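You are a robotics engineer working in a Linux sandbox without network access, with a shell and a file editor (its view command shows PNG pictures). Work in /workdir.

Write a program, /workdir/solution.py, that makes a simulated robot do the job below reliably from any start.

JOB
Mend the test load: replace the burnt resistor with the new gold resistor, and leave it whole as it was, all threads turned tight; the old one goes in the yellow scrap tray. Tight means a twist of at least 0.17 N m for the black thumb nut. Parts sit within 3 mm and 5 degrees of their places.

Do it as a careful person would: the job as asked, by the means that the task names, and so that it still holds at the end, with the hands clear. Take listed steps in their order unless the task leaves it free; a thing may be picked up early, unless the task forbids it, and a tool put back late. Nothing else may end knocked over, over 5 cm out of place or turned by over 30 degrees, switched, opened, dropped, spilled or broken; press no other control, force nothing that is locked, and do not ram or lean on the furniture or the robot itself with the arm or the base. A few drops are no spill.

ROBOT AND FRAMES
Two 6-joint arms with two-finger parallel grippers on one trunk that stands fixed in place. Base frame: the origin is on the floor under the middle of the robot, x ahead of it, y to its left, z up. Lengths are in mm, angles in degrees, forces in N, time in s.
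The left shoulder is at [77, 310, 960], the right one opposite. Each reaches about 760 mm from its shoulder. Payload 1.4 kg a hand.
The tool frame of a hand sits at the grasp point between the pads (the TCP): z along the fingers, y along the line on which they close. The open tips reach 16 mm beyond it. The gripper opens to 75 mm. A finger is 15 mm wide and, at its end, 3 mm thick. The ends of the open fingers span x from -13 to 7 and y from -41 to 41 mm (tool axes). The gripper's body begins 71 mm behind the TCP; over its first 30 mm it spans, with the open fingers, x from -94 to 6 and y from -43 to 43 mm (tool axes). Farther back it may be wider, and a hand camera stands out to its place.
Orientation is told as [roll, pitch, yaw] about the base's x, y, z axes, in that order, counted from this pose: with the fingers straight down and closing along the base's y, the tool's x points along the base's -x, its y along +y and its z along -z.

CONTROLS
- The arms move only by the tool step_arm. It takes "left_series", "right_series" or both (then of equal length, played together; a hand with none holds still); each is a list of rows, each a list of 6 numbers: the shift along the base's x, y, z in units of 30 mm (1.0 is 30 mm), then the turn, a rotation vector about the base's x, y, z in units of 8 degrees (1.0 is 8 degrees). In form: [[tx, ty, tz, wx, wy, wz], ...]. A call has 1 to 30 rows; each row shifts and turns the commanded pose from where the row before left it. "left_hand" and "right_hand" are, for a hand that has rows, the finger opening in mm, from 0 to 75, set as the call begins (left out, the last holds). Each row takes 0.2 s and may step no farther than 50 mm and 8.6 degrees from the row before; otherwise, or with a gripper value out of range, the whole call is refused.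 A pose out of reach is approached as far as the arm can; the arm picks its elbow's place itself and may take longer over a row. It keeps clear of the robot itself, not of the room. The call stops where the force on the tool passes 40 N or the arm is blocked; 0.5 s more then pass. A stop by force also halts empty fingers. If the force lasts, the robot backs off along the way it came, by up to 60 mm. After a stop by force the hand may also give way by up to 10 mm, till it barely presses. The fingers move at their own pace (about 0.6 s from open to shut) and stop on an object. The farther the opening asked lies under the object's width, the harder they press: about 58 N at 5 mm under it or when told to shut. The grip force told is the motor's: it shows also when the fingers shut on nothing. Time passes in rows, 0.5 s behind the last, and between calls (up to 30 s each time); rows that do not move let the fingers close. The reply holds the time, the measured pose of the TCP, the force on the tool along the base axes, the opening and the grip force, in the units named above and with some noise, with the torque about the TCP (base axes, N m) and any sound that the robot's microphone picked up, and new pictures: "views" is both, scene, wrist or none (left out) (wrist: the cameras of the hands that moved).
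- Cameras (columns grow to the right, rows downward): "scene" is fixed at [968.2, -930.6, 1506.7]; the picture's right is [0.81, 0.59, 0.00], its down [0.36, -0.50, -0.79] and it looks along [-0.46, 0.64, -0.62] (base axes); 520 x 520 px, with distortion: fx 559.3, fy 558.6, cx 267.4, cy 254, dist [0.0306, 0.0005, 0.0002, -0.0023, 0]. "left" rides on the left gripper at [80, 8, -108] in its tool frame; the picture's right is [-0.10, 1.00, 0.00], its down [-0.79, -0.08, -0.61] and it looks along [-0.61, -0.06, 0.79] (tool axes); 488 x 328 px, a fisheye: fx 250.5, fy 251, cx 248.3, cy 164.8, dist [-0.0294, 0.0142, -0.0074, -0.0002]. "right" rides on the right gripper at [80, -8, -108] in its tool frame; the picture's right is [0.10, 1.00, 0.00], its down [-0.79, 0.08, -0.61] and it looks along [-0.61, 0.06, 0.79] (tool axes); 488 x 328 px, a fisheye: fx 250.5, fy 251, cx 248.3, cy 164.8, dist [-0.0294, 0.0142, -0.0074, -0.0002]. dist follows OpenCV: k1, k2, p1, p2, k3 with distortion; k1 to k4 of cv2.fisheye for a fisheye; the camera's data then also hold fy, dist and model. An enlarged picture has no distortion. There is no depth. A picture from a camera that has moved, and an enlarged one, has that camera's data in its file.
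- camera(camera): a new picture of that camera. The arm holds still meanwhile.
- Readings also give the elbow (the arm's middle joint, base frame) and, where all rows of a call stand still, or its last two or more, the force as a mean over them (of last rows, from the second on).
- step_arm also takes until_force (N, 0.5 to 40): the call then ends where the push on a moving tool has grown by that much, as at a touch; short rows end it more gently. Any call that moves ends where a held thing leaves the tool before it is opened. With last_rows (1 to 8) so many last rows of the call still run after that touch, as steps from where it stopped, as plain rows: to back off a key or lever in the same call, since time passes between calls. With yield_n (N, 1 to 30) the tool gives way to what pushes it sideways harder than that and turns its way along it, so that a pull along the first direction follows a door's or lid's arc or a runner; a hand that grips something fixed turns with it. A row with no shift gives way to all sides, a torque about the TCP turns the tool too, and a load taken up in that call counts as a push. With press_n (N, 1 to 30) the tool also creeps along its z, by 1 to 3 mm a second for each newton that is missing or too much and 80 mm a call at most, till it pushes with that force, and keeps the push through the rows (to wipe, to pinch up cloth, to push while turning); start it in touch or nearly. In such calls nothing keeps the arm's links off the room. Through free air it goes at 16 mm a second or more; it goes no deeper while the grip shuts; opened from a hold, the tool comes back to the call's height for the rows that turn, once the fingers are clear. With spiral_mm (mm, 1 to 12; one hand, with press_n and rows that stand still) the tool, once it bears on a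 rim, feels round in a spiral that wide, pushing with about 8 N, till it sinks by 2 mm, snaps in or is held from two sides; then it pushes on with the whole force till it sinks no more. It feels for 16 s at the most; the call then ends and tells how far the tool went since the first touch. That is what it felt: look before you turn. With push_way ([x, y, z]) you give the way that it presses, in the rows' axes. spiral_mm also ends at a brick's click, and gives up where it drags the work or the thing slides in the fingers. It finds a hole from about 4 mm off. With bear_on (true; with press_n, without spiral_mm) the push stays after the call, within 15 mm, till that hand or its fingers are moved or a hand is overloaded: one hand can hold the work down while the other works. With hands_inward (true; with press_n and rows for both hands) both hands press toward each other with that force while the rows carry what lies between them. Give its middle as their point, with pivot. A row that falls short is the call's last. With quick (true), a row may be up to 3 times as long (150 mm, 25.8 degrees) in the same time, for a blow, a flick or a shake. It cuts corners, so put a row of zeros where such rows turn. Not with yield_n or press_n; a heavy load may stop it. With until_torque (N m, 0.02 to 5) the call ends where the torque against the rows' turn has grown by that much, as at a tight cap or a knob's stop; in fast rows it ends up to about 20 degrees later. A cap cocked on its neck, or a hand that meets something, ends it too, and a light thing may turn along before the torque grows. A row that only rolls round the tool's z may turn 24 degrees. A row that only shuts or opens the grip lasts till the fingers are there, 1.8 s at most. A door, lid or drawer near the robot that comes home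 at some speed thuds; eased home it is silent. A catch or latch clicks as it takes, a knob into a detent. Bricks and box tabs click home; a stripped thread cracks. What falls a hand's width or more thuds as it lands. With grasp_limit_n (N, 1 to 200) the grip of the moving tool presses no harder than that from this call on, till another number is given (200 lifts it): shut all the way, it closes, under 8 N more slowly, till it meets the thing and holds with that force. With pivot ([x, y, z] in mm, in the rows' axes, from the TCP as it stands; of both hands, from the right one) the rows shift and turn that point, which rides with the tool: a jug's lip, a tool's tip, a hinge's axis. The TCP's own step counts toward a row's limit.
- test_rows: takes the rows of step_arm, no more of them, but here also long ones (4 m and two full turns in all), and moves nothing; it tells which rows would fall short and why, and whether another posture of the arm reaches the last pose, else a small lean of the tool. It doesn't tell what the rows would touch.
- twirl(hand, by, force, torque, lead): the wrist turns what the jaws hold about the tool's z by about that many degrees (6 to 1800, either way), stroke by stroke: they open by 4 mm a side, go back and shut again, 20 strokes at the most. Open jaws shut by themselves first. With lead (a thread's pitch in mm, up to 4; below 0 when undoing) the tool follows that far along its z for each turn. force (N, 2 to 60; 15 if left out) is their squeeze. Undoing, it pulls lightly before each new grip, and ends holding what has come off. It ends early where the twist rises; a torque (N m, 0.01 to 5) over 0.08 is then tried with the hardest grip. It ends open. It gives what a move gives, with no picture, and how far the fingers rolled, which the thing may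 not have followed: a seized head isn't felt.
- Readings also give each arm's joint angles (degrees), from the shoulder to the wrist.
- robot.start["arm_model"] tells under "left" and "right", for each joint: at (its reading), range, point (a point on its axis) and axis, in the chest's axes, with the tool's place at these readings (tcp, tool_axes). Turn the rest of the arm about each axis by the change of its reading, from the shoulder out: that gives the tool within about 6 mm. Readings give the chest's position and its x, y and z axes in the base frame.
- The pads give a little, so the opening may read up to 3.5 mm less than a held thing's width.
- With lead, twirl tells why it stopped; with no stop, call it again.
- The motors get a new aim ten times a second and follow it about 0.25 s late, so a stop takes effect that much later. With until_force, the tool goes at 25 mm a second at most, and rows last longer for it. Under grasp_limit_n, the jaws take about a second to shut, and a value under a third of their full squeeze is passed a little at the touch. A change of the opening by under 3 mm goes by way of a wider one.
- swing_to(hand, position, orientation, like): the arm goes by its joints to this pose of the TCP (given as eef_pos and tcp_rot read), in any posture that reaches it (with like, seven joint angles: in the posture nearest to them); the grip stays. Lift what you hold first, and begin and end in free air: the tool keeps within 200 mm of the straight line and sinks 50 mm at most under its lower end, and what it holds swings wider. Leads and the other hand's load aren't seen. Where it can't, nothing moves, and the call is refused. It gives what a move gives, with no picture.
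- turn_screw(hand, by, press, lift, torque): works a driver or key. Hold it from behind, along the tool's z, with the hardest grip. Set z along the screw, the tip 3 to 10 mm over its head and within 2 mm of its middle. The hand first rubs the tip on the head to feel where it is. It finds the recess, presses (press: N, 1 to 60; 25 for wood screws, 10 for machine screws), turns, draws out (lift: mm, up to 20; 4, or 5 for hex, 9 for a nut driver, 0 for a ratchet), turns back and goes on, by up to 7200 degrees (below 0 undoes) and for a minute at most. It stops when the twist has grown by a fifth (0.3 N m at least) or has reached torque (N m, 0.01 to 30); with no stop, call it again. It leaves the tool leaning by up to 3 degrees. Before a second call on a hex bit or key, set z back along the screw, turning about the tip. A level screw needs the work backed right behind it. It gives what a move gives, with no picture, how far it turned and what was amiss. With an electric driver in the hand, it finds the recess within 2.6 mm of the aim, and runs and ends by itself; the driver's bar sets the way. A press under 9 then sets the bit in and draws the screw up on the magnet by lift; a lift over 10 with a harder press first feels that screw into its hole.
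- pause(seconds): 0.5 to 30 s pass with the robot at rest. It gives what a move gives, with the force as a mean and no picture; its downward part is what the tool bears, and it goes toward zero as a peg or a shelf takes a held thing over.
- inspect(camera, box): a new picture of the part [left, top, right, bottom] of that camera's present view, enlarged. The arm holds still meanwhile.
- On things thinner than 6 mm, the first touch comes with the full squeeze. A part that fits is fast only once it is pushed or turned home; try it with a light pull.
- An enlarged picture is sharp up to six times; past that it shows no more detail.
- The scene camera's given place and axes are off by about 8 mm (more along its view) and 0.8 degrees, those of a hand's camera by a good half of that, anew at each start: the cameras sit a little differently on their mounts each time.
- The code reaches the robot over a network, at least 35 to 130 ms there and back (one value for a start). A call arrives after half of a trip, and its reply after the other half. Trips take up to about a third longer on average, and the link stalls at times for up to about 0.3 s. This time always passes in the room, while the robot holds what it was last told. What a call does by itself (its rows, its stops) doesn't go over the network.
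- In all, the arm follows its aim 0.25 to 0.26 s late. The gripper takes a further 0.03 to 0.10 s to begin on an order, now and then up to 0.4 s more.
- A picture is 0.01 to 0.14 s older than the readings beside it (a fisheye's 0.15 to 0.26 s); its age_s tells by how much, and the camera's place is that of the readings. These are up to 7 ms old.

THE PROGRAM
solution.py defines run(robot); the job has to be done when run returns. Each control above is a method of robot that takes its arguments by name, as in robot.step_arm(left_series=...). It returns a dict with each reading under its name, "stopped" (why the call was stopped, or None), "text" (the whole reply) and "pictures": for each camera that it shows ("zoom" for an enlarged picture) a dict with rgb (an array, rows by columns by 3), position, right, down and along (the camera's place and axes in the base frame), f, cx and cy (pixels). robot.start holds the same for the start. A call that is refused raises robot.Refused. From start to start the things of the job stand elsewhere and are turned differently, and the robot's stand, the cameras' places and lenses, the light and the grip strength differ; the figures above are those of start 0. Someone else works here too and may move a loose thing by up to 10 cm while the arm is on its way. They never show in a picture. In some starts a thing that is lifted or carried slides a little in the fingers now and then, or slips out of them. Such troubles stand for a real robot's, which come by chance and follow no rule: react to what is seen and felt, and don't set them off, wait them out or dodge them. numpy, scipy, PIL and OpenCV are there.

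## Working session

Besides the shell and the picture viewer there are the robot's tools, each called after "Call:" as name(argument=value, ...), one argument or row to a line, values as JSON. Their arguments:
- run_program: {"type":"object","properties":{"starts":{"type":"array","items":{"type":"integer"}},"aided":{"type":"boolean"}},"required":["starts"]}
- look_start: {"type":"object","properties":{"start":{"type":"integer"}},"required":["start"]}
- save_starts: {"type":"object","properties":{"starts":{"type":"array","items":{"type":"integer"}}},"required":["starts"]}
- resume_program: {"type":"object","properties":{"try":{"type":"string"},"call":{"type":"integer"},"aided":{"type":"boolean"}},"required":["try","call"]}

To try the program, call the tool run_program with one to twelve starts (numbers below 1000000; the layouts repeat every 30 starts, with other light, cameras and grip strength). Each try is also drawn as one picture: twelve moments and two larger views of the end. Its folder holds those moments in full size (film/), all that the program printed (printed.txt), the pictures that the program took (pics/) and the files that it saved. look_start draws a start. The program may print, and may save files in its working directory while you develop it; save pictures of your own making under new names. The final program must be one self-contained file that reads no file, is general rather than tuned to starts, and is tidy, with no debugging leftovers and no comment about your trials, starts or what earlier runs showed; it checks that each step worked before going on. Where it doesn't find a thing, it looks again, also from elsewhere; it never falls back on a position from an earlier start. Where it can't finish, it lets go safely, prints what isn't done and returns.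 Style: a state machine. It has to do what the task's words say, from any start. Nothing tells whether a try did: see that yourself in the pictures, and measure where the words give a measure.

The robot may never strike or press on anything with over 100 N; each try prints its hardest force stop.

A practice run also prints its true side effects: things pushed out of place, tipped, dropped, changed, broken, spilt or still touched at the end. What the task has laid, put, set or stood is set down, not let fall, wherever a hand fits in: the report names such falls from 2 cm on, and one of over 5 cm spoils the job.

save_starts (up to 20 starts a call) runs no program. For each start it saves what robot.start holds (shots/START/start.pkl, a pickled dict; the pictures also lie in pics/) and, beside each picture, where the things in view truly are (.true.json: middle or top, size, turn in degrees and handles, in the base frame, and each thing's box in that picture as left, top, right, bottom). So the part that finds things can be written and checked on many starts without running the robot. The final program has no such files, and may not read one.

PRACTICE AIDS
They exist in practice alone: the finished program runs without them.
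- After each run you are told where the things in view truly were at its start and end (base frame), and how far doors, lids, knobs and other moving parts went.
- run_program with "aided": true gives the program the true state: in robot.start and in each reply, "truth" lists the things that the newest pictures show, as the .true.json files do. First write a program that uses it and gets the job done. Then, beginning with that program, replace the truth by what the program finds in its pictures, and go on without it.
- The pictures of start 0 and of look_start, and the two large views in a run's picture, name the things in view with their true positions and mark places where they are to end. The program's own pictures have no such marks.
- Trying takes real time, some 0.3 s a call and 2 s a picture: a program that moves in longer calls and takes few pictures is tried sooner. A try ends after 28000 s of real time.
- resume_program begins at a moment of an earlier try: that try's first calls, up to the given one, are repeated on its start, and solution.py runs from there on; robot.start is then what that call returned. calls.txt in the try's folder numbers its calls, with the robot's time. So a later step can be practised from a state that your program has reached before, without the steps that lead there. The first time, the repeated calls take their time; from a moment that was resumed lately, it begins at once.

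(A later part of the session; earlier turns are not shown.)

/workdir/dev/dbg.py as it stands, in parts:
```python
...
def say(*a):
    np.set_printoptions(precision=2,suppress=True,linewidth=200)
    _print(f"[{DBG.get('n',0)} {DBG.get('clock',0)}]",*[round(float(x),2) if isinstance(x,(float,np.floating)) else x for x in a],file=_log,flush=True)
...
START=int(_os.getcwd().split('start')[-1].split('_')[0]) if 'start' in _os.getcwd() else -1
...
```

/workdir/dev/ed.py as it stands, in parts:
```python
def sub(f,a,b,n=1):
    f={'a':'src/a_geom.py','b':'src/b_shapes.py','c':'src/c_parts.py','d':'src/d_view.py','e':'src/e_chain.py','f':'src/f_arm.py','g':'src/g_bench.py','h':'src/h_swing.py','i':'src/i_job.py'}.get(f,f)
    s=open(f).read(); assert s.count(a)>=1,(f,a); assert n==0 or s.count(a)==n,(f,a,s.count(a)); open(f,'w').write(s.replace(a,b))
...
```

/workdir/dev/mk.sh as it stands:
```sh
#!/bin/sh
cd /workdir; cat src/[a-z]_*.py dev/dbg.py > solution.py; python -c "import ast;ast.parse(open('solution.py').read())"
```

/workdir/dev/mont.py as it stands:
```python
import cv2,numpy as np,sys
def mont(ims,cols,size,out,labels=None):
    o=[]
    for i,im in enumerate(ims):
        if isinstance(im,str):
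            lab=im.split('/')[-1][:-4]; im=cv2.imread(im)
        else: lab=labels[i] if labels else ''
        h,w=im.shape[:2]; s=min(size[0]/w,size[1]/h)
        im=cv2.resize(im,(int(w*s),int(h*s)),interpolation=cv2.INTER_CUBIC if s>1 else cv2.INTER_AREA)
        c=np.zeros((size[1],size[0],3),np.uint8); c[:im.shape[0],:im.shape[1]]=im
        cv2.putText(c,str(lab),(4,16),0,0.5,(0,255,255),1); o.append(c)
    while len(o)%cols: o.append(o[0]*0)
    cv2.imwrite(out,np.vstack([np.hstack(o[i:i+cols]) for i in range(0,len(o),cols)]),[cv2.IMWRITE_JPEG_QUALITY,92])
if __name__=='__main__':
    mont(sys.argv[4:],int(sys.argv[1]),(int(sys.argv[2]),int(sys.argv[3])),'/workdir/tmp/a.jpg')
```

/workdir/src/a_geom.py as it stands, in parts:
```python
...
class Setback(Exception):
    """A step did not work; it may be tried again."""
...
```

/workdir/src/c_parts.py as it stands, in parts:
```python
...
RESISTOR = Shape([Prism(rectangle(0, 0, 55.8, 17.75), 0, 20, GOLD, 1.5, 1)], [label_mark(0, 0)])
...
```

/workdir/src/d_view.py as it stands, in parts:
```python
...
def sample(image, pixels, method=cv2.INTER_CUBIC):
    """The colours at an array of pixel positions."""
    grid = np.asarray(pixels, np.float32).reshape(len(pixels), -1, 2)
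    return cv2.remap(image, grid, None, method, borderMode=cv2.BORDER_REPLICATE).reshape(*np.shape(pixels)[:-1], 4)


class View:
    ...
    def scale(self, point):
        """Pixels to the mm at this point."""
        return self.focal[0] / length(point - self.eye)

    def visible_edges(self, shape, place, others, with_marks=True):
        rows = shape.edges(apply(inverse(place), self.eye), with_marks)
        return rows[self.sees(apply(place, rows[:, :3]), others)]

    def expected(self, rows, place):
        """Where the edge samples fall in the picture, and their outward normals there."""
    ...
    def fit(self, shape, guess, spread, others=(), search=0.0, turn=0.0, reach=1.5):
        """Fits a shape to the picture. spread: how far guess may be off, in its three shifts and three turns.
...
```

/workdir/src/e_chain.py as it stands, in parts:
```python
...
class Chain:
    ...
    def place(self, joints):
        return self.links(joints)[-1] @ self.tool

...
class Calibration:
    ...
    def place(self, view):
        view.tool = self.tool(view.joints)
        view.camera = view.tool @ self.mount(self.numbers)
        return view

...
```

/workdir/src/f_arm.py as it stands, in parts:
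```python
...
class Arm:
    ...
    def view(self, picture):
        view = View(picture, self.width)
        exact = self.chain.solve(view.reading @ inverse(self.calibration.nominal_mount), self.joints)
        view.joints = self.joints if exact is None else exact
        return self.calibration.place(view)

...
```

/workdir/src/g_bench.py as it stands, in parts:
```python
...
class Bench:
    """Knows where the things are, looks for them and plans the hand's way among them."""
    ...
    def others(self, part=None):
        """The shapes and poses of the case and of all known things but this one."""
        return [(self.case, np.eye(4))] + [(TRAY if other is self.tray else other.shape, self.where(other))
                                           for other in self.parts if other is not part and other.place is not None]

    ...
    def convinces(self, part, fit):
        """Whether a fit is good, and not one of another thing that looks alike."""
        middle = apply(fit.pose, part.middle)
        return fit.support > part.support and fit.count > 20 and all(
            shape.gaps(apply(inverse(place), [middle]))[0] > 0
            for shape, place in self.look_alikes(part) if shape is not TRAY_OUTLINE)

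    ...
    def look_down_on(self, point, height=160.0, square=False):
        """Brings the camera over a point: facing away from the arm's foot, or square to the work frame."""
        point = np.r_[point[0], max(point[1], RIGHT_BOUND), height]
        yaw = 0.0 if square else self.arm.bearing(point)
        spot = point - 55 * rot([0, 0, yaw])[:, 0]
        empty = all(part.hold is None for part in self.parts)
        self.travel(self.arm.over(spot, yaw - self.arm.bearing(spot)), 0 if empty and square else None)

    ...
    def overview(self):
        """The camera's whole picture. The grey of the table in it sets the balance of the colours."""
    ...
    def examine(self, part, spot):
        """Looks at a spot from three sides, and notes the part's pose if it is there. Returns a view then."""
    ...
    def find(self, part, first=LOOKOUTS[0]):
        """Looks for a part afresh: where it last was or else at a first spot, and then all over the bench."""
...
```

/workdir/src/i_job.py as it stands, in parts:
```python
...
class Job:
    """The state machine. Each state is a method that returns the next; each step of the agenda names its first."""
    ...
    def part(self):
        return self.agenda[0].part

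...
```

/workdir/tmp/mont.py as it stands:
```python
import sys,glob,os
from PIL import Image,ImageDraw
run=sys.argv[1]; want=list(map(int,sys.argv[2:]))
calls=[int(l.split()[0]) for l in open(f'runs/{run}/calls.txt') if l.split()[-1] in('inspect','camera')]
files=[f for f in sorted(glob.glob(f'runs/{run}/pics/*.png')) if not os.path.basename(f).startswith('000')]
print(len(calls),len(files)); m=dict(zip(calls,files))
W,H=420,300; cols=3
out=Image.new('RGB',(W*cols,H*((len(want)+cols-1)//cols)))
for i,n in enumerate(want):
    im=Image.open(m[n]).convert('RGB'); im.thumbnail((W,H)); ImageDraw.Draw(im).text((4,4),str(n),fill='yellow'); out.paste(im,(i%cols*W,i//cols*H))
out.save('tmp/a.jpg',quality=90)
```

```bash
cd /workdir && awk '$1>=110 && $1<=175 && $NF!="step_arm"{printf "%s ",$1}' runs/025_start133/calls.txt; echo; awk '$1>=735 && $1<=860 && $NF!="step_arm"{printf "%s ",$1}' runs/025_start143/calls.txt; echo; awk '$1>=425 && $1<=470 && $NF!="step_arm"{printf "%s ",$1}' runs/025_start143/calls.txt; echo;  awk '$1>=530 && $1<=575 && $NF!="step_arm"{printf "%s ",$1}' runs/025_start143/calls.txt; echo; sed -n 128,150p runs/025_start133/calls.txt | awk '{printf "%s:%s:%s ",$1,$2,$4}'; cat dev/ed.py
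```

```text
110 111 113 115 117 119 121 126 136 145 146 148 150 152 154 156 158 159 163 173 
735 736 755 757 760 771 773 775 777 779 781 783 784 787 788 790 791 793 794 795 802 806 812 813 815 817 819 821 826 836 846 856 
426 428 431 447 449 451 453 455 458 468 470 
531 546 553 555 557 559 561 564 
128:241.1:step_arm 129:243.2:step_arm 130:247.0:step_arm 131:249.2:step_arm 132:252.9:step_arm 133:254.9:step_arm 134:258.7:step_arm 135:261.0:step_arm 136:261.1:inspect 137:262.0:step_arm 138:265.9:step_arm 139:268.2:step_arm 140:272.0:step_arm 141:273.0:step_arm 142:274.1:step_arm 143:276.1:step_arm 144:279.5:step_arm 145:279.6:inspect 146:279.8:inspect 147:282.9:step_arm 148:282.9:camera 149:287.7:step_arm 150:287.7:inspect def sub(f,a,b,n=1):
    f={'a':'src/a_geom.py','b':'src/b_shapes.py','c':'src/c_parts.py','d':'src/d_view.py','e':'src/e_chain.py','f':'src/f_arm.py','g':'src/g_bench.py','h':'src/h_swing.py','i':'src/i_job.py'}.get(f,f)
    s=open(f).read(); assert s.count(a)>=1,(f,a); assert n==0 or s.count(a)==n,(f,a,s.count(a)); open(f,'w').write(s.replace(a,b))
def block(f,a,b,new):
    f={'a':'src/a_geom.py','b':'src/b_shapes.py','c':'src/c_parts.py','d':'src/d_view.py','e':'src/e_chain.py','f':'src/f_arm.py','g':'src/g_bench.py','h':'src/h_swing.py','i':'src/i_job.py'}.get(f,f)
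    s=open(f).read(); assert s.count(a)==1,(a,s.count(a)); i=s.index(a); j=s.index(b,i) if b else len(s); open(f,'w').write(s[:i]+new+s[j:])
```

```bash
cd /workdir && python3 tmp/mont.py 025_start133 117 119 121 126 136 145 146 148 150 152 154 163 && cp tmp/a.jpg tmp/b.jpg; python3 tmp/mont.py 025_start143 428 431 447 449 546 553 735 757 760 771 773 784; awk '$1>=690 && $1<=760 && $NF!="step_arm"{printf "%s ",$1}' runs/025_start143/calls.txt
```

```text
195 195
220 220
690 692 694 696 701 711 721 731 735 736 755 757 760 
```

View /workdir/tmp/b.jpg

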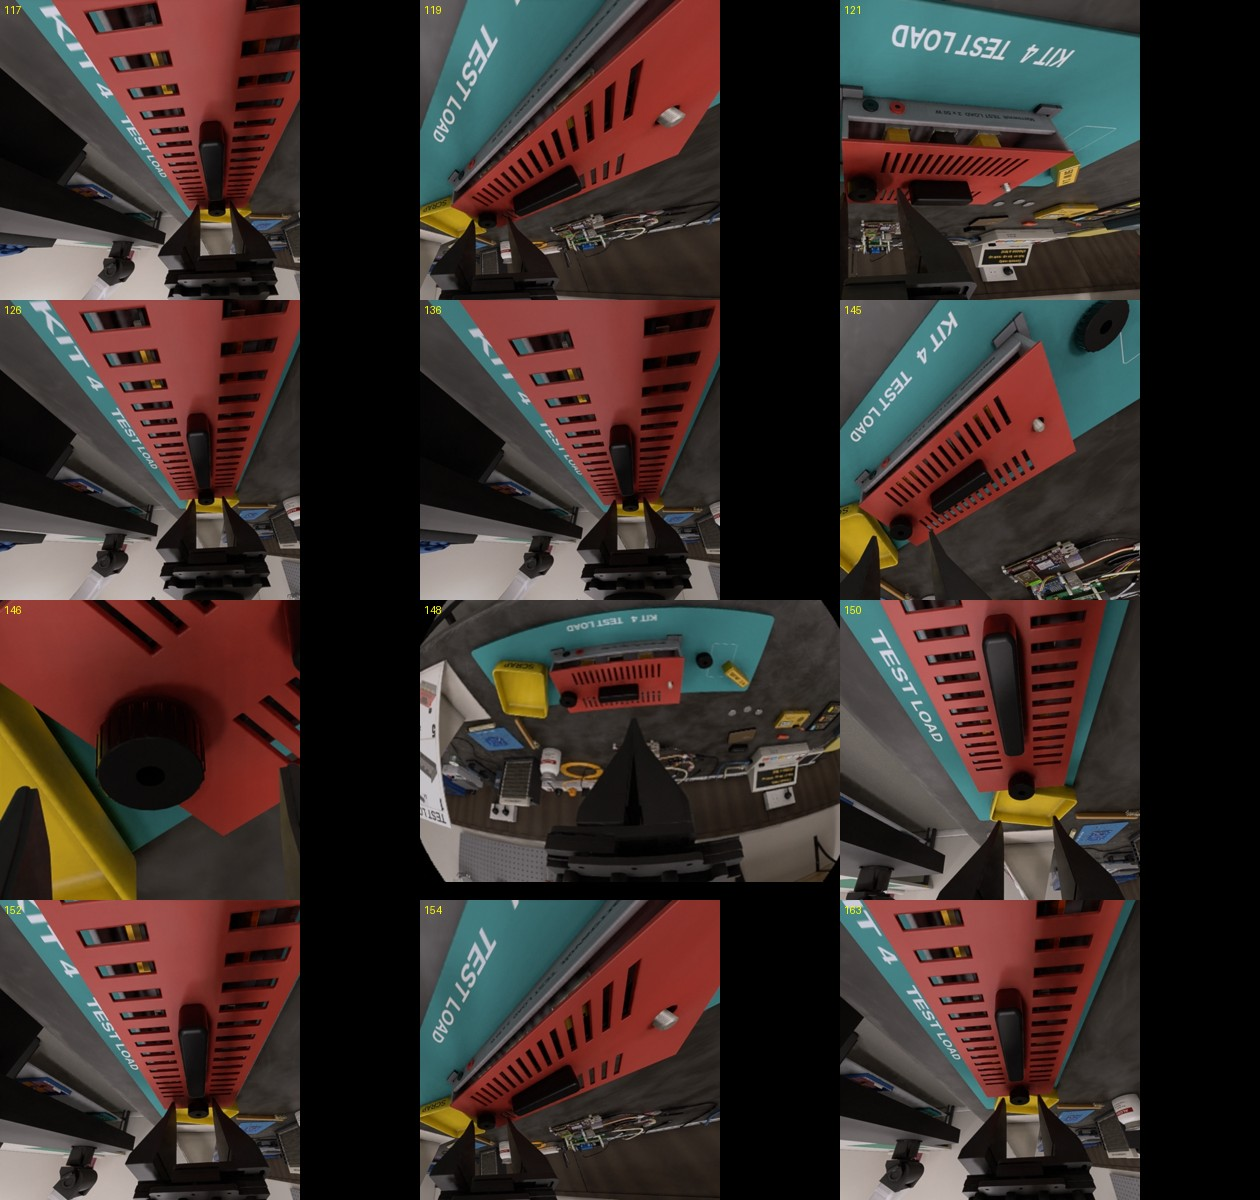

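View /workdir/tmp/a.jpg

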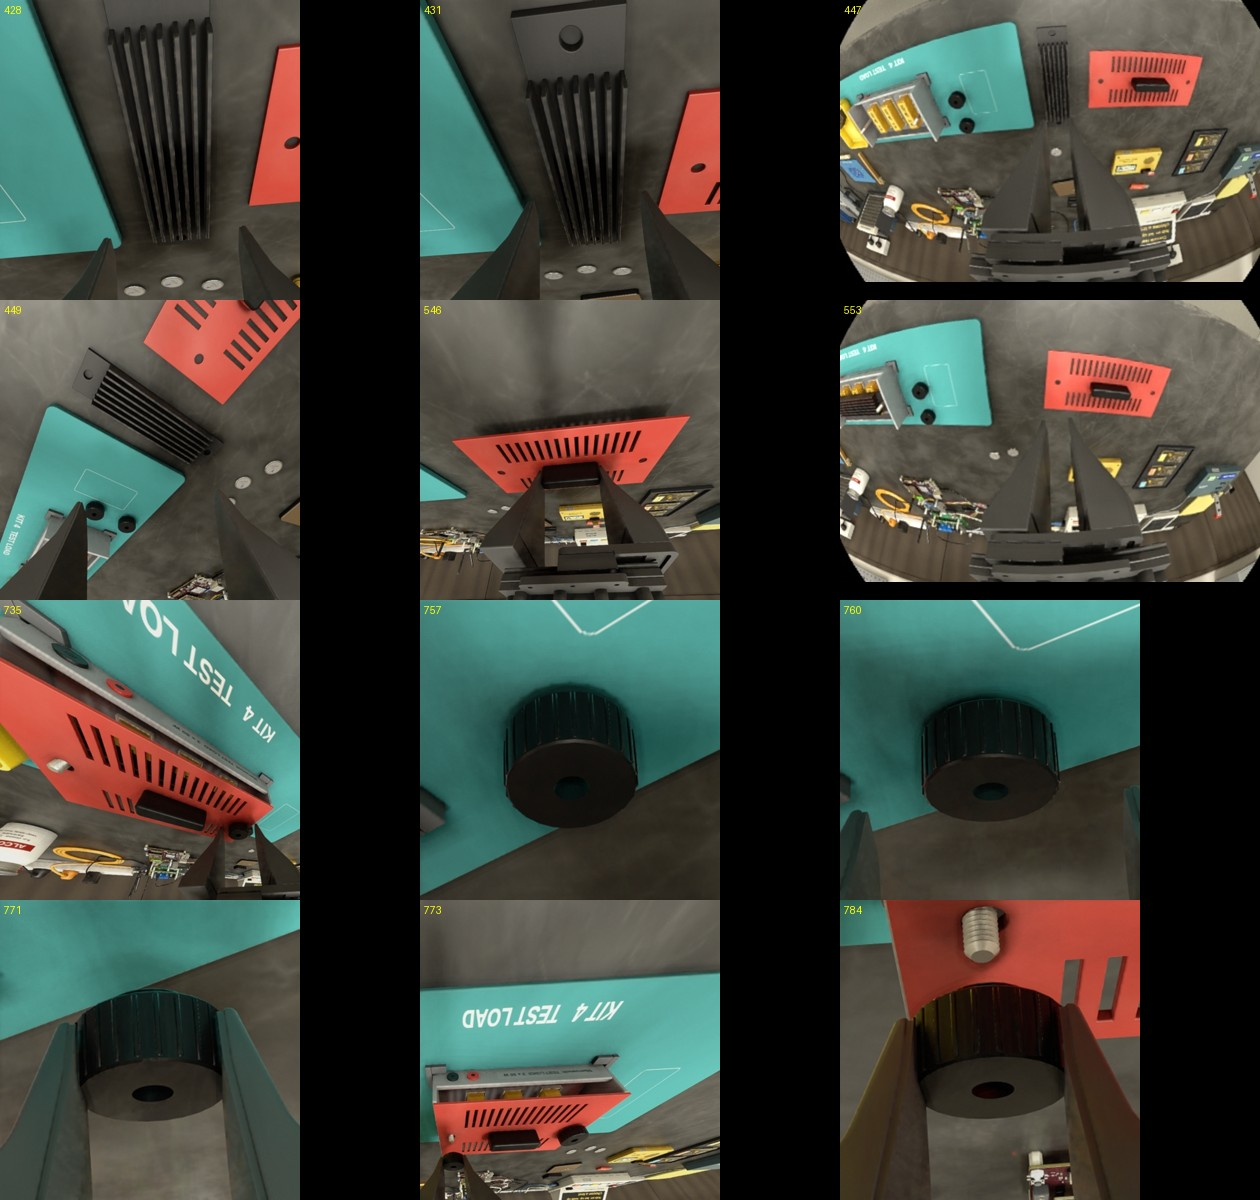

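```bash
cd /workdir && cat > tmp/e.py <<'EOF'
from ed import sub, block
sub('d','''    def likely_places(self, rows, guess, search, turn):''','''    def contrast(self, shape, place, others):
        """How strong a shape's edges are in the picture, as a share of its brightness there."""
        rows = self.visible_edges(shape, place, others)
        pixels, normals = self.expected(rows, place)
        across = normals * max(1.5, .8 * self.scale(place[:3, 3]))
        inner, outer = (sample(self.image, pixels + side * across) for side in (-1, 1))
        return np.median(((inner - outer) * rows[:, 9:]).sum(1) / ((inner + outer)[:, :3].mean(1) / 2 + 10))

    def likely_places(self, rows, guess, search, turn):''')
sub('g','''        self.support, self.sure = supports
''','''        self.support, self.sure = supports
        self.contrast = .18 if colour is is_dark else .55 if shape is RESISTOR else 0.0
''')
sub('g','''        if fit.support < part.sure or not self.convinces(part, fit):
''','''        if fit.support < part.sure or not (self.convinces(part, fit) and self.stands_out(part, looks)):
''')
sub('g','''    def take(self, part, view, place, looks):''','''    def stands_out(self, part, looks):
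        """Whether two pictures show strong edges all round a fit, unlike scratches on the table or a larger thing's corner."""
        return sum(view.contrast(part.outline, own, self.others(part)) > part.contrast for view, own in looks) >= 2

    def take(self, part, view, place, looks):''')
sub('g','''        raise Setback(f"the {part.name} is not to be found")''','''        part.contrast *= .7
        raise Setback(f"the {part.name} is not to be found")''')
sub('g','''RESISTOR, is_gold, (.4, .45)''','''RESISTOR, is_gold, (.4, .52)''')
EOF
PYTHONPATH=dev python3 tmp/e.py && cp dev/extra.py dev/extra_nutforce.py && cat > dev/extra.py <<'EOF'
CAP=400
_so=Bench.stands_out
def _s2(self,part,looks):
    r=_so(self,part,looks); say('  STANDS',part.name,r,[round(float(v.contrast(part.outline,o,self.others(part))),2) for v,o in looks]); return r
Bench.stands_out=_s2
def _probe(self):
    b=self.bench; rng=np.random.default_rng(START)
    b.find(b.spare)
    b.look_down_on((0,300)); b.overview()
    keep=b.spare.place.copy()
    for spot in ((135,409),(165,425),(150,400),(120,555),(60,300),(115,-200)):
        try:
            b.examine(b.spare,np.array(spot)+rng.normal(0,8,2))
        except Setback as e: say('probe fails',e)
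        b.spare.place=keep.copy()
    self.agenda=self.agenda[:1]
    return self.finish
Job.lay_face_up=_probe
EOF
sh dev/mk.sh; grep -n "supports: what" -B3 -A16 src/g_bench.py
```

```text
66-class Part:
67-    """A loose thing.
68-
69:    supports: what a fit of it must have where it is expected, and where it is sought.
70-    aside: about where it is to be set down for a while. entry: how far it rises from its seat before it is free.
71-    """
72-
73-    def __init__(self, name, shape, colour, supports, grips=(), aside=None, entry=0.0, seat=None):
74-        self.name, self.shape, self.colour, self.grips = name, shape, colour, grips
75-        self.support, self.sure = supports
76-        self.contrast = .18 if colour is is_dark else .55 if shape is RESISTOR else 0.0
77-        self.aside, self.entry, self.seat, self.seated = aside, entry, seat, seat is not None
78-        self.size = np.sort(np.ptp(shape.corners, axis=0)[:2])
79-        self.small = self.size[1] < 100
80-        self.middle = shape.solids[-1].corners.mean(0)
81-        self.outline = BLOCK if shape is RESISTOR else shape
82-        self.place, self.hold, self.lost = seat, None, seat is None
83-        self.looks, self.tried_holds, self.tried_places = [], [], []
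84-        self.rise = 0.0    # of a nut: how far up its thread the strokes have taken it
85-
```

Call:
run_program(
  starts=[136,143,138,46,53,76,83,106],
  aided=true,
)

```text
start 136: the program ran to its end; ended at 189 s after 94 calls; force stops 0; side effects: none; picture: runs/026_start136/film.png
truly, at the start (base frame, mm): black heat sink middle [510.0, 150.0, 844.0], turned -90.0 degrees; red vented cover middle [510.0, 150.0, 864.0], turned -90.0 degrees; gold resistor middle [510.0, 192.0, 826.0], turned -90.0 degrees; gold resistor middle [604.0, 119.0, 815.0], turned -53.0 degrees; gold resistor middle [510.0, 108.0, 826.0], turned -90.0 degrees; black thumb nut middle [510.0, 222.0, 863.0], turned -90.0 degrees; black thumb nut middle [510.0, 78.0, 863.0], turned -90.0 degrees; burnt resistor middle [510.0, 150.0, 826.0], turned -90.0 degrees; scrap tray top [510.0, -25.0, 812.0], turned -90.0 degrees; test load leaflet middle [504.0, -429.0, 933.0], turned -90.0 degrees; test load case middle [510.0, 150.0, 835.0], turned -90.0 degrees; teal kit board middle [500.0, 150.0, 806.0], turned -90.0 degrees; flux pen middle [626.0, -235.0, 806.0], turned -88.0 degrees; yellow scrap tray middle [510.0, -25.0, 821.0], turned -90.0 degrees; blue heat mat middle [700.0, -235.0, 801.0], turned -90.0 degrees; blue repair board middle [705.0, -235.0, 804.0], turned -90.0 degrees
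truly, at the end (base frame, mm): black heat sink middle [510.0, 150.0, 844.0], turned -90.0 degrees; red vented cover middle [510.0, 150.0, 864.0], turned -90.0 degrees; gold resistor middle [510.0, 192.0, 826.0], turned -90.0 degrees; gold resistor middle [604.0, 119.0, 815.0], turned -53.0 degrees; gold resistor middle [510.0, 108.0, 826.0], turned -90.0 degrees; black thumb nut middle [510.0, 222.0, 863.0], turned -90.0 degrees; black thumb nut middle [510.0, 78.0, 863.0], turned -90.0 degrees; burnt resistor middle [510.0, 150.0, 826.0], turned -90.0 degrees; scrap tray top [510.0, -25.0, 812.0], turned -90.0 degrees; yellow scrap tray middle [510.0, -25.0, 821.0], turned -90.0 degrees; test load leaflet middle [504.0, -429.0, 933.0], turned -90.0 degrees; test load case middle [510.0, 150.0, 835.0], turned -90.0 degrees; teal kit board middle [500.0, 150.0, 806.0], turned -90.0 degrees; flux pen middle [626.0, -235.0, 806.0], turned -88.0 degrees; flux brush middle [681.0, -103.0, 806.0], turned -10.0 degrees; blue heat mat middle [700.0, -235.0, 801.0], turned -90.0 degrees
truly, parts that move: tester contact arm turns from -40 (shut) to 0 (open) degrees: -40 at the start, -40 to -40 on the way, -40 at the end; BTN0 button slides from 0 (shut) to 1 (open) mm: -0 at the start, -0 to -0 on the way, -0 at the end

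start 143: the program ran to its end; ended at 136 s after 67 calls; force stops 0; side effects: none; picture: runs/026_start143/film.png
truly, at the start (base frame, mm): black heat sink middle [410.0, 0.0, 844.0], turned -90.0 degrees; red vented cover middle [410.0, 0.0, 864.0], turned -90.0 degrees; gold resistor middle [310.0, 114.0, 817.0], turned 109.0 degrees; black thumb nut middle [410.0, 72.0, 863.0], turned -90.0 degrees; black thumb nut middle [410.0, -72.0, 863.0], turned -90.0 degrees; scrap tray top [410.0, -175.0, 812.0], turned -90.0 degrees; yellow scrap tray middle [410.0, -175.0, 821.0], turned -90.0 degrees; test load case middle [410.0, 0.0, 835.0], turned -90.0 degrees; teal kit board middle [400.0, 0.0, 806.0], turned -90.0 degrees; coin cell marked B middle [553.0, 264.0, 802.0], turned 30.0 degrees; coin cell marked A middle [565.0, 300.0, 802.0], turned 30.0 degrees; coin cell marked C middle [565.0, 228.0, 802.0], turned 30.0 degrees; flux brush middle [581.0, -254.0, 806.0], turned -10.0 degrees; coin cell tester middle [590.0, 420.0, 811.0], turned -90.0 degrees; tester contact arm middle [600.0, 444.0, 834.0], turned to -40.0 degrees (shut -40.0, open 0.0); flux pen middle [526.0, -386.0, 806.0], turned -88.0 degrees
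truly, at the end (base frame, mm): red vented cover middle [410.0, 0.0, 864.0], turned -90.0 degrees; gold resistor middle [410.0, 42.0, 826.0], turned -90.0 degrees; gold resistor middle [310.0, 114.0, 817.0], turned 109.0 degrees; gold resistor middle [410.0, -42.0, 826.0], turned -90.0 degrees; black thumb nut middle [410.0, 72.0, 863.0], turned -90.0 degrees; black thumb nut middle [410.0, -72.0, 863.0], turned -90.0 degrees; burnt resistor middle [410.0, 0.0, 826.0], turned -90.0 degrees; scrap tray top [410.0, -175.0, 812.0], turned -90.0 degrees; yellow scrap tray middle [410.0, -175.0, 821.0], turned -90.0 degrees; test load case middle [410.0, 0.0, 835.0], turned -90.0 degrees; teal kit board middle [400.0, 0.0, 806.0], turned -90.0 degrees; flux brush middle [581.0, -254.0, 806.0], turned -10.0 degrees; flux pen middle [526.0, -386.0, 806.0], turned -88.0 degrees; test load leaflet middle [379.0, -578.0, 933.0], turned -92.0 degrees; alcohol dispenser middle [690.0, -235.0, 842.0], turned -90.0 degrees; blue heat mat middle [600.0, -385.0, 801.0], turned -90.0 degrees
truly, parts that move: tester contact arm turns from -40 (shut) to 0 (open) degrees: -40 at the start, -40 to -40 on the way, -40 at the end; SAVE key slides from 0 (shut) to 2 (open) mm: -0 at the start, -0 to -0 on the way, -0 at the end; FLASH key slides from 0 (shut) to 2 (open) mm: -0 at the start, -0 to -0 on the way, -0 at the end; HALT key slides from 0 (shut) to 2 (open) mm: -0 at the start, -0 to -0 on the way, -0 at the end; LOG key slides from 0 (shut) to 2 (open) mm: -0 at the start, -0 to -0 on the way, -0 at the end

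start 138: the program ran to its end; ended at 131 s after 66 calls; force stops 0; side effects: none; picture: runs/026_start138/film.png
truly, at the start (base frame, mm): black heat sink middle [510.0, 100.0, 844.0], turned -90.0 degrees; red vented cover middle [510.0, 100.0, 864.0], turned -90.0 degrees; gold resistor middle [510.0, 142.0, 826.0], turned -90.0 degrees; gold resistor middle [513.0, 358.0, 809.0], turned 142.0 degrees; gold resistor middle [510.0, 58.0, 826.0], turned -90.0 degrees; black thumb nut middle [510.0, 172.0, 863.0], turned -90.0 degrees; black thumb nut middle [510.0, 28.0, 863.0], turned -90.0 degrees; burnt resistor middle [510.0, 100.0, 826.0], turned -90.0 degrees; scrap tray top [510.0, -75.0, 812.0], turned -90.0 degrees; test load leaflet middle [500.0, -483.0, 933.0], turned -90.0 degrees; test load case middle [510.0, 100.0, 835.0], turned -90.0 degrees; teal kit board middle [500.0, 100.0, 806.0], turned -90.0 degrees; yellow scrap tray middle [510.0, -75.0, 821.0], turned -90.0 degrees; flux pen middle [626.0, -285.0, 806.0], turned -88.0 degrees; blue heat mat middle [700.0, -285.0, 801.0], turned -90.0 degrees; blue repair board middle [705.0, -285.0, 804.0], turned -90.0 degrees
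truly, at the end (base frame, mm): black heat sink middle [510.0, 100.0, 844.0], turned -90.0 degrees; red vented cover middle [510.0, 100.0, 864.0], turned -90.0 degrees; gold resistor middle [510.0, 142.0, 826.0], turned -90.0 degrees; gold resistor middle [513.0, 358.0, 809.0], turned 142.0 degrees; gold resistor middle [510.0, 58.0, 826.0], turned -90.0 degrees; black thumb nut middle [510.0, 172.0, 863.0], turned -90.0 degrees; black thumb nut middle [510.0, 28.0, 863.0], turned -90.0 degrees; burnt resistor middle [510.0, 100.0, 826.0], turned -90.0 degrees; scrap tray top [510.0, -75.0, 812.0], turned -90.0 degrees; yellow scrap tray middle [510.0, -75.0, 821.0], turned -90.0 degrees; test load case middle [510.0, 100.0, 835.0], turned -90.0 degrees; teal kit board middle [500.0, 100.0, 806.0], turned -90.0 degrees; test load leaflet middle [500.0, -483.0, 933.0], turned -90.0 degrees; flux pen middle [626.0, -285.0, 806.0], turned -88.0 degrees; flux brush middle [681.0, -153.0, 806.0], turned -10.0 degrees; blue heat mat middle [700.0, -285.0, 801.0], turned -90.0 degrees
truly, parts that move: tester contact arm turns from -40 (shut) to 0 (open) degrees: -40 at the start, -40 to -40 on the way, -40 at the end

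start 46: the program ran to its end; ended at 139 s after 69 calls; force stops 0; side effects: none; picture: runs/026_start46/film.png
truly, at the start (base frame, mm): black heat sink middle [510.0, 150.0, 844.0], turned -90.0 degrees; red vented cover middle [510.0, 150.0, 864.0], turned -90.0 degrees; gold resistor middle [510.0, 192.0, 826.0], turned -90.0 degrees; gold resistor middle [604.0, 119.0, 815.0], turned -53.0 degrees; gold resistor middle [510.0, 108.0, 826.0], turned -90.0 degrees; black thumb nut middle [510.0, 222.0, 863.0], turned -90.0 degrees; black thumb nut middle [510.0, 78.0, 863.0], turned -90.0 degrees; burnt resistor middle [510.0, 150.0, 826.0], turned -90.0 degrees; test load leaflet middle [504.0, -429.0, 933.0], turned -90.0 degrees; test load case middle [510.0, 150.0, 835.0], turned -90.0 degrees; teal kit board middle [500.0, 150.0, 806.0], turned -90.0 degrees; flux pen middle [626.0, -235.0, 806.0], turned -88.0 degrees; yellow scrap tray middle [510.0, -25.0, 821.0], turned -90.0 degrees; blue heat mat middle [700.0, -235.0, 801.0], turned -90.0 degrees; blue repair board middle [705.0, -235.0, 804.0], turned -90.0 degrees; flux brush middle [681.0, -103.0, 806.0], turned -10.0 degrees
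truly, at the end (base frame, mm): black heat sink middle [510.0, 150.0, 844.0], turned -90.0 degrees; red vented cover middle [510.0, 150.0, 864.0], turned -90.0 degrees; gold resistor middle [510.0, 192.0, 826.0], turned -90.0 degrees; gold resistor middle [604.0, 119.0, 815.0], turned -53.0 degrees; gold resistor middle [510.0, 108.0, 826.0], turned -90.0 degrees; black thumb nut middle [510.0, 222.0, 863.0], turned -90.0 degrees; black thumb nut middle [510.0, 78.0, 863.0], turned -90.0 degrees; burnt resistor middle [510.0, 150.0, 826.0], turned -90.0 degrees; yellow scrap tray middle [510.0, -25.0, 821.0], turned -90.0 degrees; test load leaflet middle [504.0, -429.0, 933.0], turned -90.0 degrees; test load case middle [510.0, 150.0, 835.0], turned -90.0 degrees; teal kit board middle [500.0, 150.0, 806.0], turned -90.0 degrees; flux pen middle [626.0, -235.0, 806.0], turned -88.0 degrees; flux brush middle [681.0, -103.0, 806.0], turned -10.0 degrees; blue heat mat middle [700.0, -235.0, 801.0], turned -90.0 degrees; blue repair board middle [705.0, -235.0, 804.0], turned -90.0 degrees
truly, parts that move: tester contact arm turns from -40 (shut) to 0 (open) degrees: -40 at the start, -40 to -40 on the way, -40 at the end

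start 53: the program ran to its end; ended at 175 s after 83 calls; force stops 0; side effects: none; picture: runs/026_start53/film.png
truly, at the start (base frame, mm): black heat sink middle [410.0, 0.0, 844.0], turned -90.0 degrees; red vented cover middle [410.0, 0.0, 864.0], turned -90.0 degrees; gold resistor middle [410.0, 42.0, 826.0], turned -90.0 degrees; gold resistor middle [310.0, 114.0, 817.0], turned 109.0 degrees; black thumb nut middle [410.0, 72.0, 863.0], turned -90.0 degrees; black thumb nut middle [410.0, -72.0, 863.0], turned -90.0 degrees; burnt resistor middle [410.0, 0.0, 826.0], turned -90.0 degrees; scrap tray top [410.0, -175.0, 812.0], turned -90.0 degrees; yellow scrap tray middle [410.0, -175.0, 821.0], turned -90.0 degrees; test load case middle [410.0, 0.0, 835.0], turned -90.0 degrees; teal kit board middle [400.0, 0.0, 806.0], turned -90.0 degrees; flux pen middle [526.0, -386.0, 806.0], turned -88.0 degrees; flux brush middle [581.0, -254.0, 806.0], turned -10.0 degrees; coin cell marked C middle [565.0, 228.0, 802.0], turned 30.0 degrees; coin cell marked B middle [553.0, 264.0, 802.0], turned 30.0 degrees; test load leaflet middle [379.0, -578.0, 933.0], turned -92.0 degrees
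truly, at the end (base frame, mm): black heat sink middle [410.0, 0.0, 844.0], turned -90.0 degrees; red vented cover middle [410.0, 0.0, 864.0], turned -90.0 degrees; gold resistor middle [410.0, 42.0, 826.0], turned -90.0 degrees; gold resistor middle [310.0, 114.0, 817.0], turned 109.0 degrees; gold resistor middle [410.0, -42.0, 826.0], turned -90.0 degrees; black thumb nut middle [410.0, 72.0, 863.0], turned -90.0 degrees; black thumb nut middle [410.0, -72.0, 863.0], turned -90.0 degrees; burnt resistor middle [410.0, 0.0, 826.0], turned -90.0 degrees; scrap tray top [410.0, -175.0, 812.0], turned -90.0 degrees; yellow scrap tray middle [410.0, -175.0, 821.0], turned -90.0 degrees; test load case middle [410.0, 0.0, 835.0], turned -90.0 degrees; teal kit board middle [400.0, 0.0, 806.0], turned -90.0 degrees; flux brush middle [581.0, -254.0, 806.0], turned -10.0 degrees; flux pen middle [526.0, -386.0, 806.0], turned -88.0 degrees; test load leaflet middle [379.0, -578.0, 933.0], turned -92.0 degrees; alcohol dispenser middle [690.0, -235.0, 842.0], turned -90.0 degrees
truly, parts that move: tester contact arm turns from -40 (shut) to 0 (open) degrees: -40 at the start, -40 to -40 on the way, -40 at the end; SAVE key slides from 0 (shut) to 2 (open) mm: -0 at the start, -0 to -0 on the way, -0 at the end; HALT key slides from 0 (shut) to 2 (open) mm: -0 at the start, -0 to -0 on the way, -0 at the end; FLASH key slides from 0 (shut) to 2 (open) mm: -0 at the start, -0 to -0 on the way, -0 at the end; LOG key slides from 0 (shut) to 2 (open) mm: -0 at the start, -0 to -0 on the way, -0 at the end

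start 76: the program ran to its end; ended at 136 s after 69 calls; force stops 0; side effects: none; picture: runs/026_start76/film.png
truly, at the start (base frame, mm): black heat sink middle [510.0, 150.0, 844.0], turned -90.0 degrees; red vented cover middle [510.0, 150.0, 864.0], turned -90.0 degrees; gold resistor middle [510.0, 192.0, 826.0], turned -90.0 degrees; gold resistor middle [604.0, 119.0, 815.0], turned -53.0 degrees; gold resistor middle [510.0, 108.0, 826.0], turned -90.0 degrees; black thumb nut middle [510.0, 222.0, 863.0], turned -90.0 degrees; black thumb nut middle [510.0, 78.0, 863.0], turned -90.0 degrees; burnt resistor middle [510.0, 150.0, 826.0], turned -90.0 degrees; scrap tray top [510.0, -25.0, 812.0], turned -90.0 degrees; test load leaflet middle [504.0, -429.0, 933.0], turned -90.0 degrees; test load case middle [510.0, 150.0, 835.0], turned -90.0 degrees; teal kit board middle [500.0, 150.0, 806.0], turned -90.0 degrees; flux pen middle [626.0, -235.0, 806.0], turned -88.0 degrees; yellow scrap tray middle [510.0, -25.0, 821.0], turned -90.0 degrees; blue heat mat middle [700.0, -235.0, 801.0], turned -90.0 degrees; blue repair board middle [705.0, -235.0, 804.0], turned -90.0 degrees
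truly, at the end (base frame, mm): black heat sink middle [510.0, 150.0, 844.0], turned -90.0 degrees; red vented cover middle [510.0, 150.0, 864.0], turned -90.0 degrees; gold resistor middle [510.0, 192.0, 826.0], turned -90.0 degrees; gold resistor middle [604.0, 119.0, 815.0], turned -53.0 degrees; gold resistor middle [510.0, 108.0, 826.0], turned -90.0 degrees; black thumb nut middle [510.0, 222.0, 863.0], turned -90.0 degrees; black thumb nut middle [510.0, 78.0, 863.0], turned -90.0 degrees; burnt resistor middle [510.0, 150.0, 826.0], turned -90.0 degrees; scrap tray top [510.0, -25.0, 812.0], turned -90.0 degrees; yellow scrap tray middle [510.0, -25.0, 821.0], turned -90.0 degrees; test load leaflet middle [504.0, -429.0, 933.0], turned -90.0 degrees; test load case middle [510.0, 150.0, 835.0], turned -90.0 degrees; teal kit board middle [500.0, 150.0, 806.0], turned -90.0 degrees; flux pen middle [626.0, -235.0, 806.0], turned -88.0 degrees; flux brush middle [681.0, -103.0, 806.0], turned -10.0 degrees; blue heat mat middle [700.0, -235.0, 801.0], turned -90.0 degrees
truly, parts that move: tester contact arm turns from -40 (shut) to 0 (open) degrees: -40 at the start, -40 to -40 on the way, -40 at the end

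start 83: the program ran to its end; ended at 137 s after 67 calls; force stops 0; side effects: none; picture: runs/026_start83/film.png
truly, at the start (base frame, mm): black heat sink middle [410.0, 0.0, 844.0], turned -90.0 degrees; red vented cover middle [410.0, 0.0, 864.0], turned -90.0 degrees; gold resistor middle [410.0, 42.0, 826.0], turned -90.0 degrees; gold resistor middle [310.0, 114.0, 817.0], turned 109.0 degrees; gold resistor middle [410.0, -42.0, 826.0], turned -90.0 degrees; black thumb nut middle [410.0, 72.0, 863.0], turned -90.0 degrees; black thumb nut middle [410.0, -72.0, 863.0], turned -90.0 degrees; burnt resistor middle [410.0, 0.0, 826.0], turned -90.0 degrees; scrap tray top [410.0, -175.0, 812.0], turned -90.0 degrees; yellow scrap tray middle [410.0, -175.0, 821.0], turned -90.0 degrees; test load case middle [410.0, 0.0, 835.0], turned -90.0 degrees; teal kit board middle [400.0, 0.0, 806.0], turned -90.0 degrees; coin cell marked C middle [565.0, 228.0, 802.0], turned 30.0 degrees; coin cell marked B middle [553.0, 264.0, 802.0], turned 30.0 degrees; flux brush middle [581.0, -254.0, 806.0], turned -10.0 degrees; flux pen middle [526.0, -386.0, 806.0], turned -88.0 degrees
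truly, at the end (base frame, mm): black heat sink middle [410.0, 0.0, 844.0], turned -90.0 degrees; red vented cover middle [410.0, 0.0, 864.0], turned -90.0 degrees; gold resistor middle [410.0, 42.0, 826.0], turned -90.0 degrees; gold resistor middle [310.0, 114.0, 817.0], turned 109.0 degrees; gold resistor middle [410.0, -42.0, 826.0], turned -90.0 degrees; black thumb nut middle [410.0, 72.0, 863.0], turned -90.0 degrees; black thumb nut middle [410.0, -72.0, 863.0], turned -90.0 degrees; burnt resistor middle [410.0, 0.0, 826.0], turned -90.0 degrees; scrap tray top [410.0, -175.0, 812.0], turned -90.0 degrees; yellow scrap tray middle [410.0, -175.0, 821.0], turned -90.0 degrees; test load case middle [410.0, 0.0, 835.0], turned -90.0 degrees; teal kit board middle [400.0, 0.0, 806.0], turned -90.0 degrees; flux brush middle [581.0, -254.0, 806.0], turned -10.0 degrees; flux pen middle [526.0, -386.0, 806.0], turned -88.0 degrees; test load leaflet middle [379.0, -578.0, 933.0], turned -92.0 degrees; alcohol dispenser middle [690.0, -235.0, 842.0], turned -90.0 degrees
truly, parts that move: tester contact arm turns from -40 (shut) to 0 (open) degrees: -40 at the start, -40 to -40 on the way, -40 at the end

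start 106: the program ran to its end; ended at 137 s after 69 calls; force stops 0; side effects: none; picture: runs/026_start106/film.png
truly, at the start (base frame, mm): black heat sink middle [510.0, 150.0, 844.0], turned -90.0 degrees; red vented cover middle [510.0, 150.0, 864.0], turned -90.0 degrees; gold resistor middle [510.0, 192.0, 826.0], turned -90.0 degrees; gold resistor middle [604.0, 119.0, 815.0], turned -53.0 degrees; gold resistor middle [510.0, 108.0, 826.0], turned -90.0 degrees; black thumb nut middle [510.0, 222.0, 863.0], turned -90.0 degrees; black thumb nut middle [510.0, 78.0, 863.0], turned -90.0 degrees; burnt resistor middle [510.0, 150.0, 826.0], turned -90.0 degrees; scrap tray top [510.0, -25.0, 812.0], turned -90.0 degrees; test load leaflet middle [504.0, -429.0, 933.0], turned -90.0 degrees; test load case middle [510.0, 150.0, 835.0], turned -90.0 degrees; teal kit board middle [500.0, 150.0, 806.0], turned -90.0 degrees; flux pen middle [626.0, -235.0, 806.0], turned -88.0 degrees; yellow scrap tray middle [510.0, -25.0, 821.0], turned -90.0 degrees; blue heat mat middle [700.0, -235.0, 801.0], turned -90.0 degrees; blue repair board middle [705.0, -235.0, 804.0], turned -90.0 degrees
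truly, at the end (base frame, mm): black heat sink middle [510.0, 150.0, 844.0], turned -90.0 degrees; red vented cover middle [510.0, 150.0, 864.0], turned -90.0 degrees; gold resistor middle [510.0, 192.0, 826.0], turned -90.0 degrees; gold resistor middle [604.0, 119.0, 815.0], turned -53.0 degrees; gold resistor middle [510.0, 108.0, 826.0], turned -90.0 degrees; black thumb nut middle [510.0, 222.0, 863.0], turned -90.0 degrees; black thumb nut middle [510.0, 78.0, 863.0], turned -90.0 degrees; burnt resistor middle [510.0, 150.0, 826.0], turned -90.0 degrees; scrap tray top [510.0, -25.0, 812.0], turned -90.0 degrees; yellow scrap tray middle [510.0, -25.0, 821.0], turned -90.0 degrees; test load leaflet middle [504.0, -429.0, 933.0], turned -90.0 degrees; test load case middle [510.0, 150.0, 835.0], turned -90.0 degrees; teal kit board middle [500.0, 150.0, 806.0], turned -90.0 degrees; flux pen middle [626.0, -235.0, 806.0], turned -88.0 degrees; flux brush middle [681.0, -103.0, 806.0], turned -10.0 degrees; blue heat mat middle [700.0, -235.0, 801.0], turned -90.0 degrees
truly, parts that move: tester contact arm turns from -40 (shut) to 0 (open) degrees: -40 at the start, -40 to -40 on the way, -40 at the end
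```

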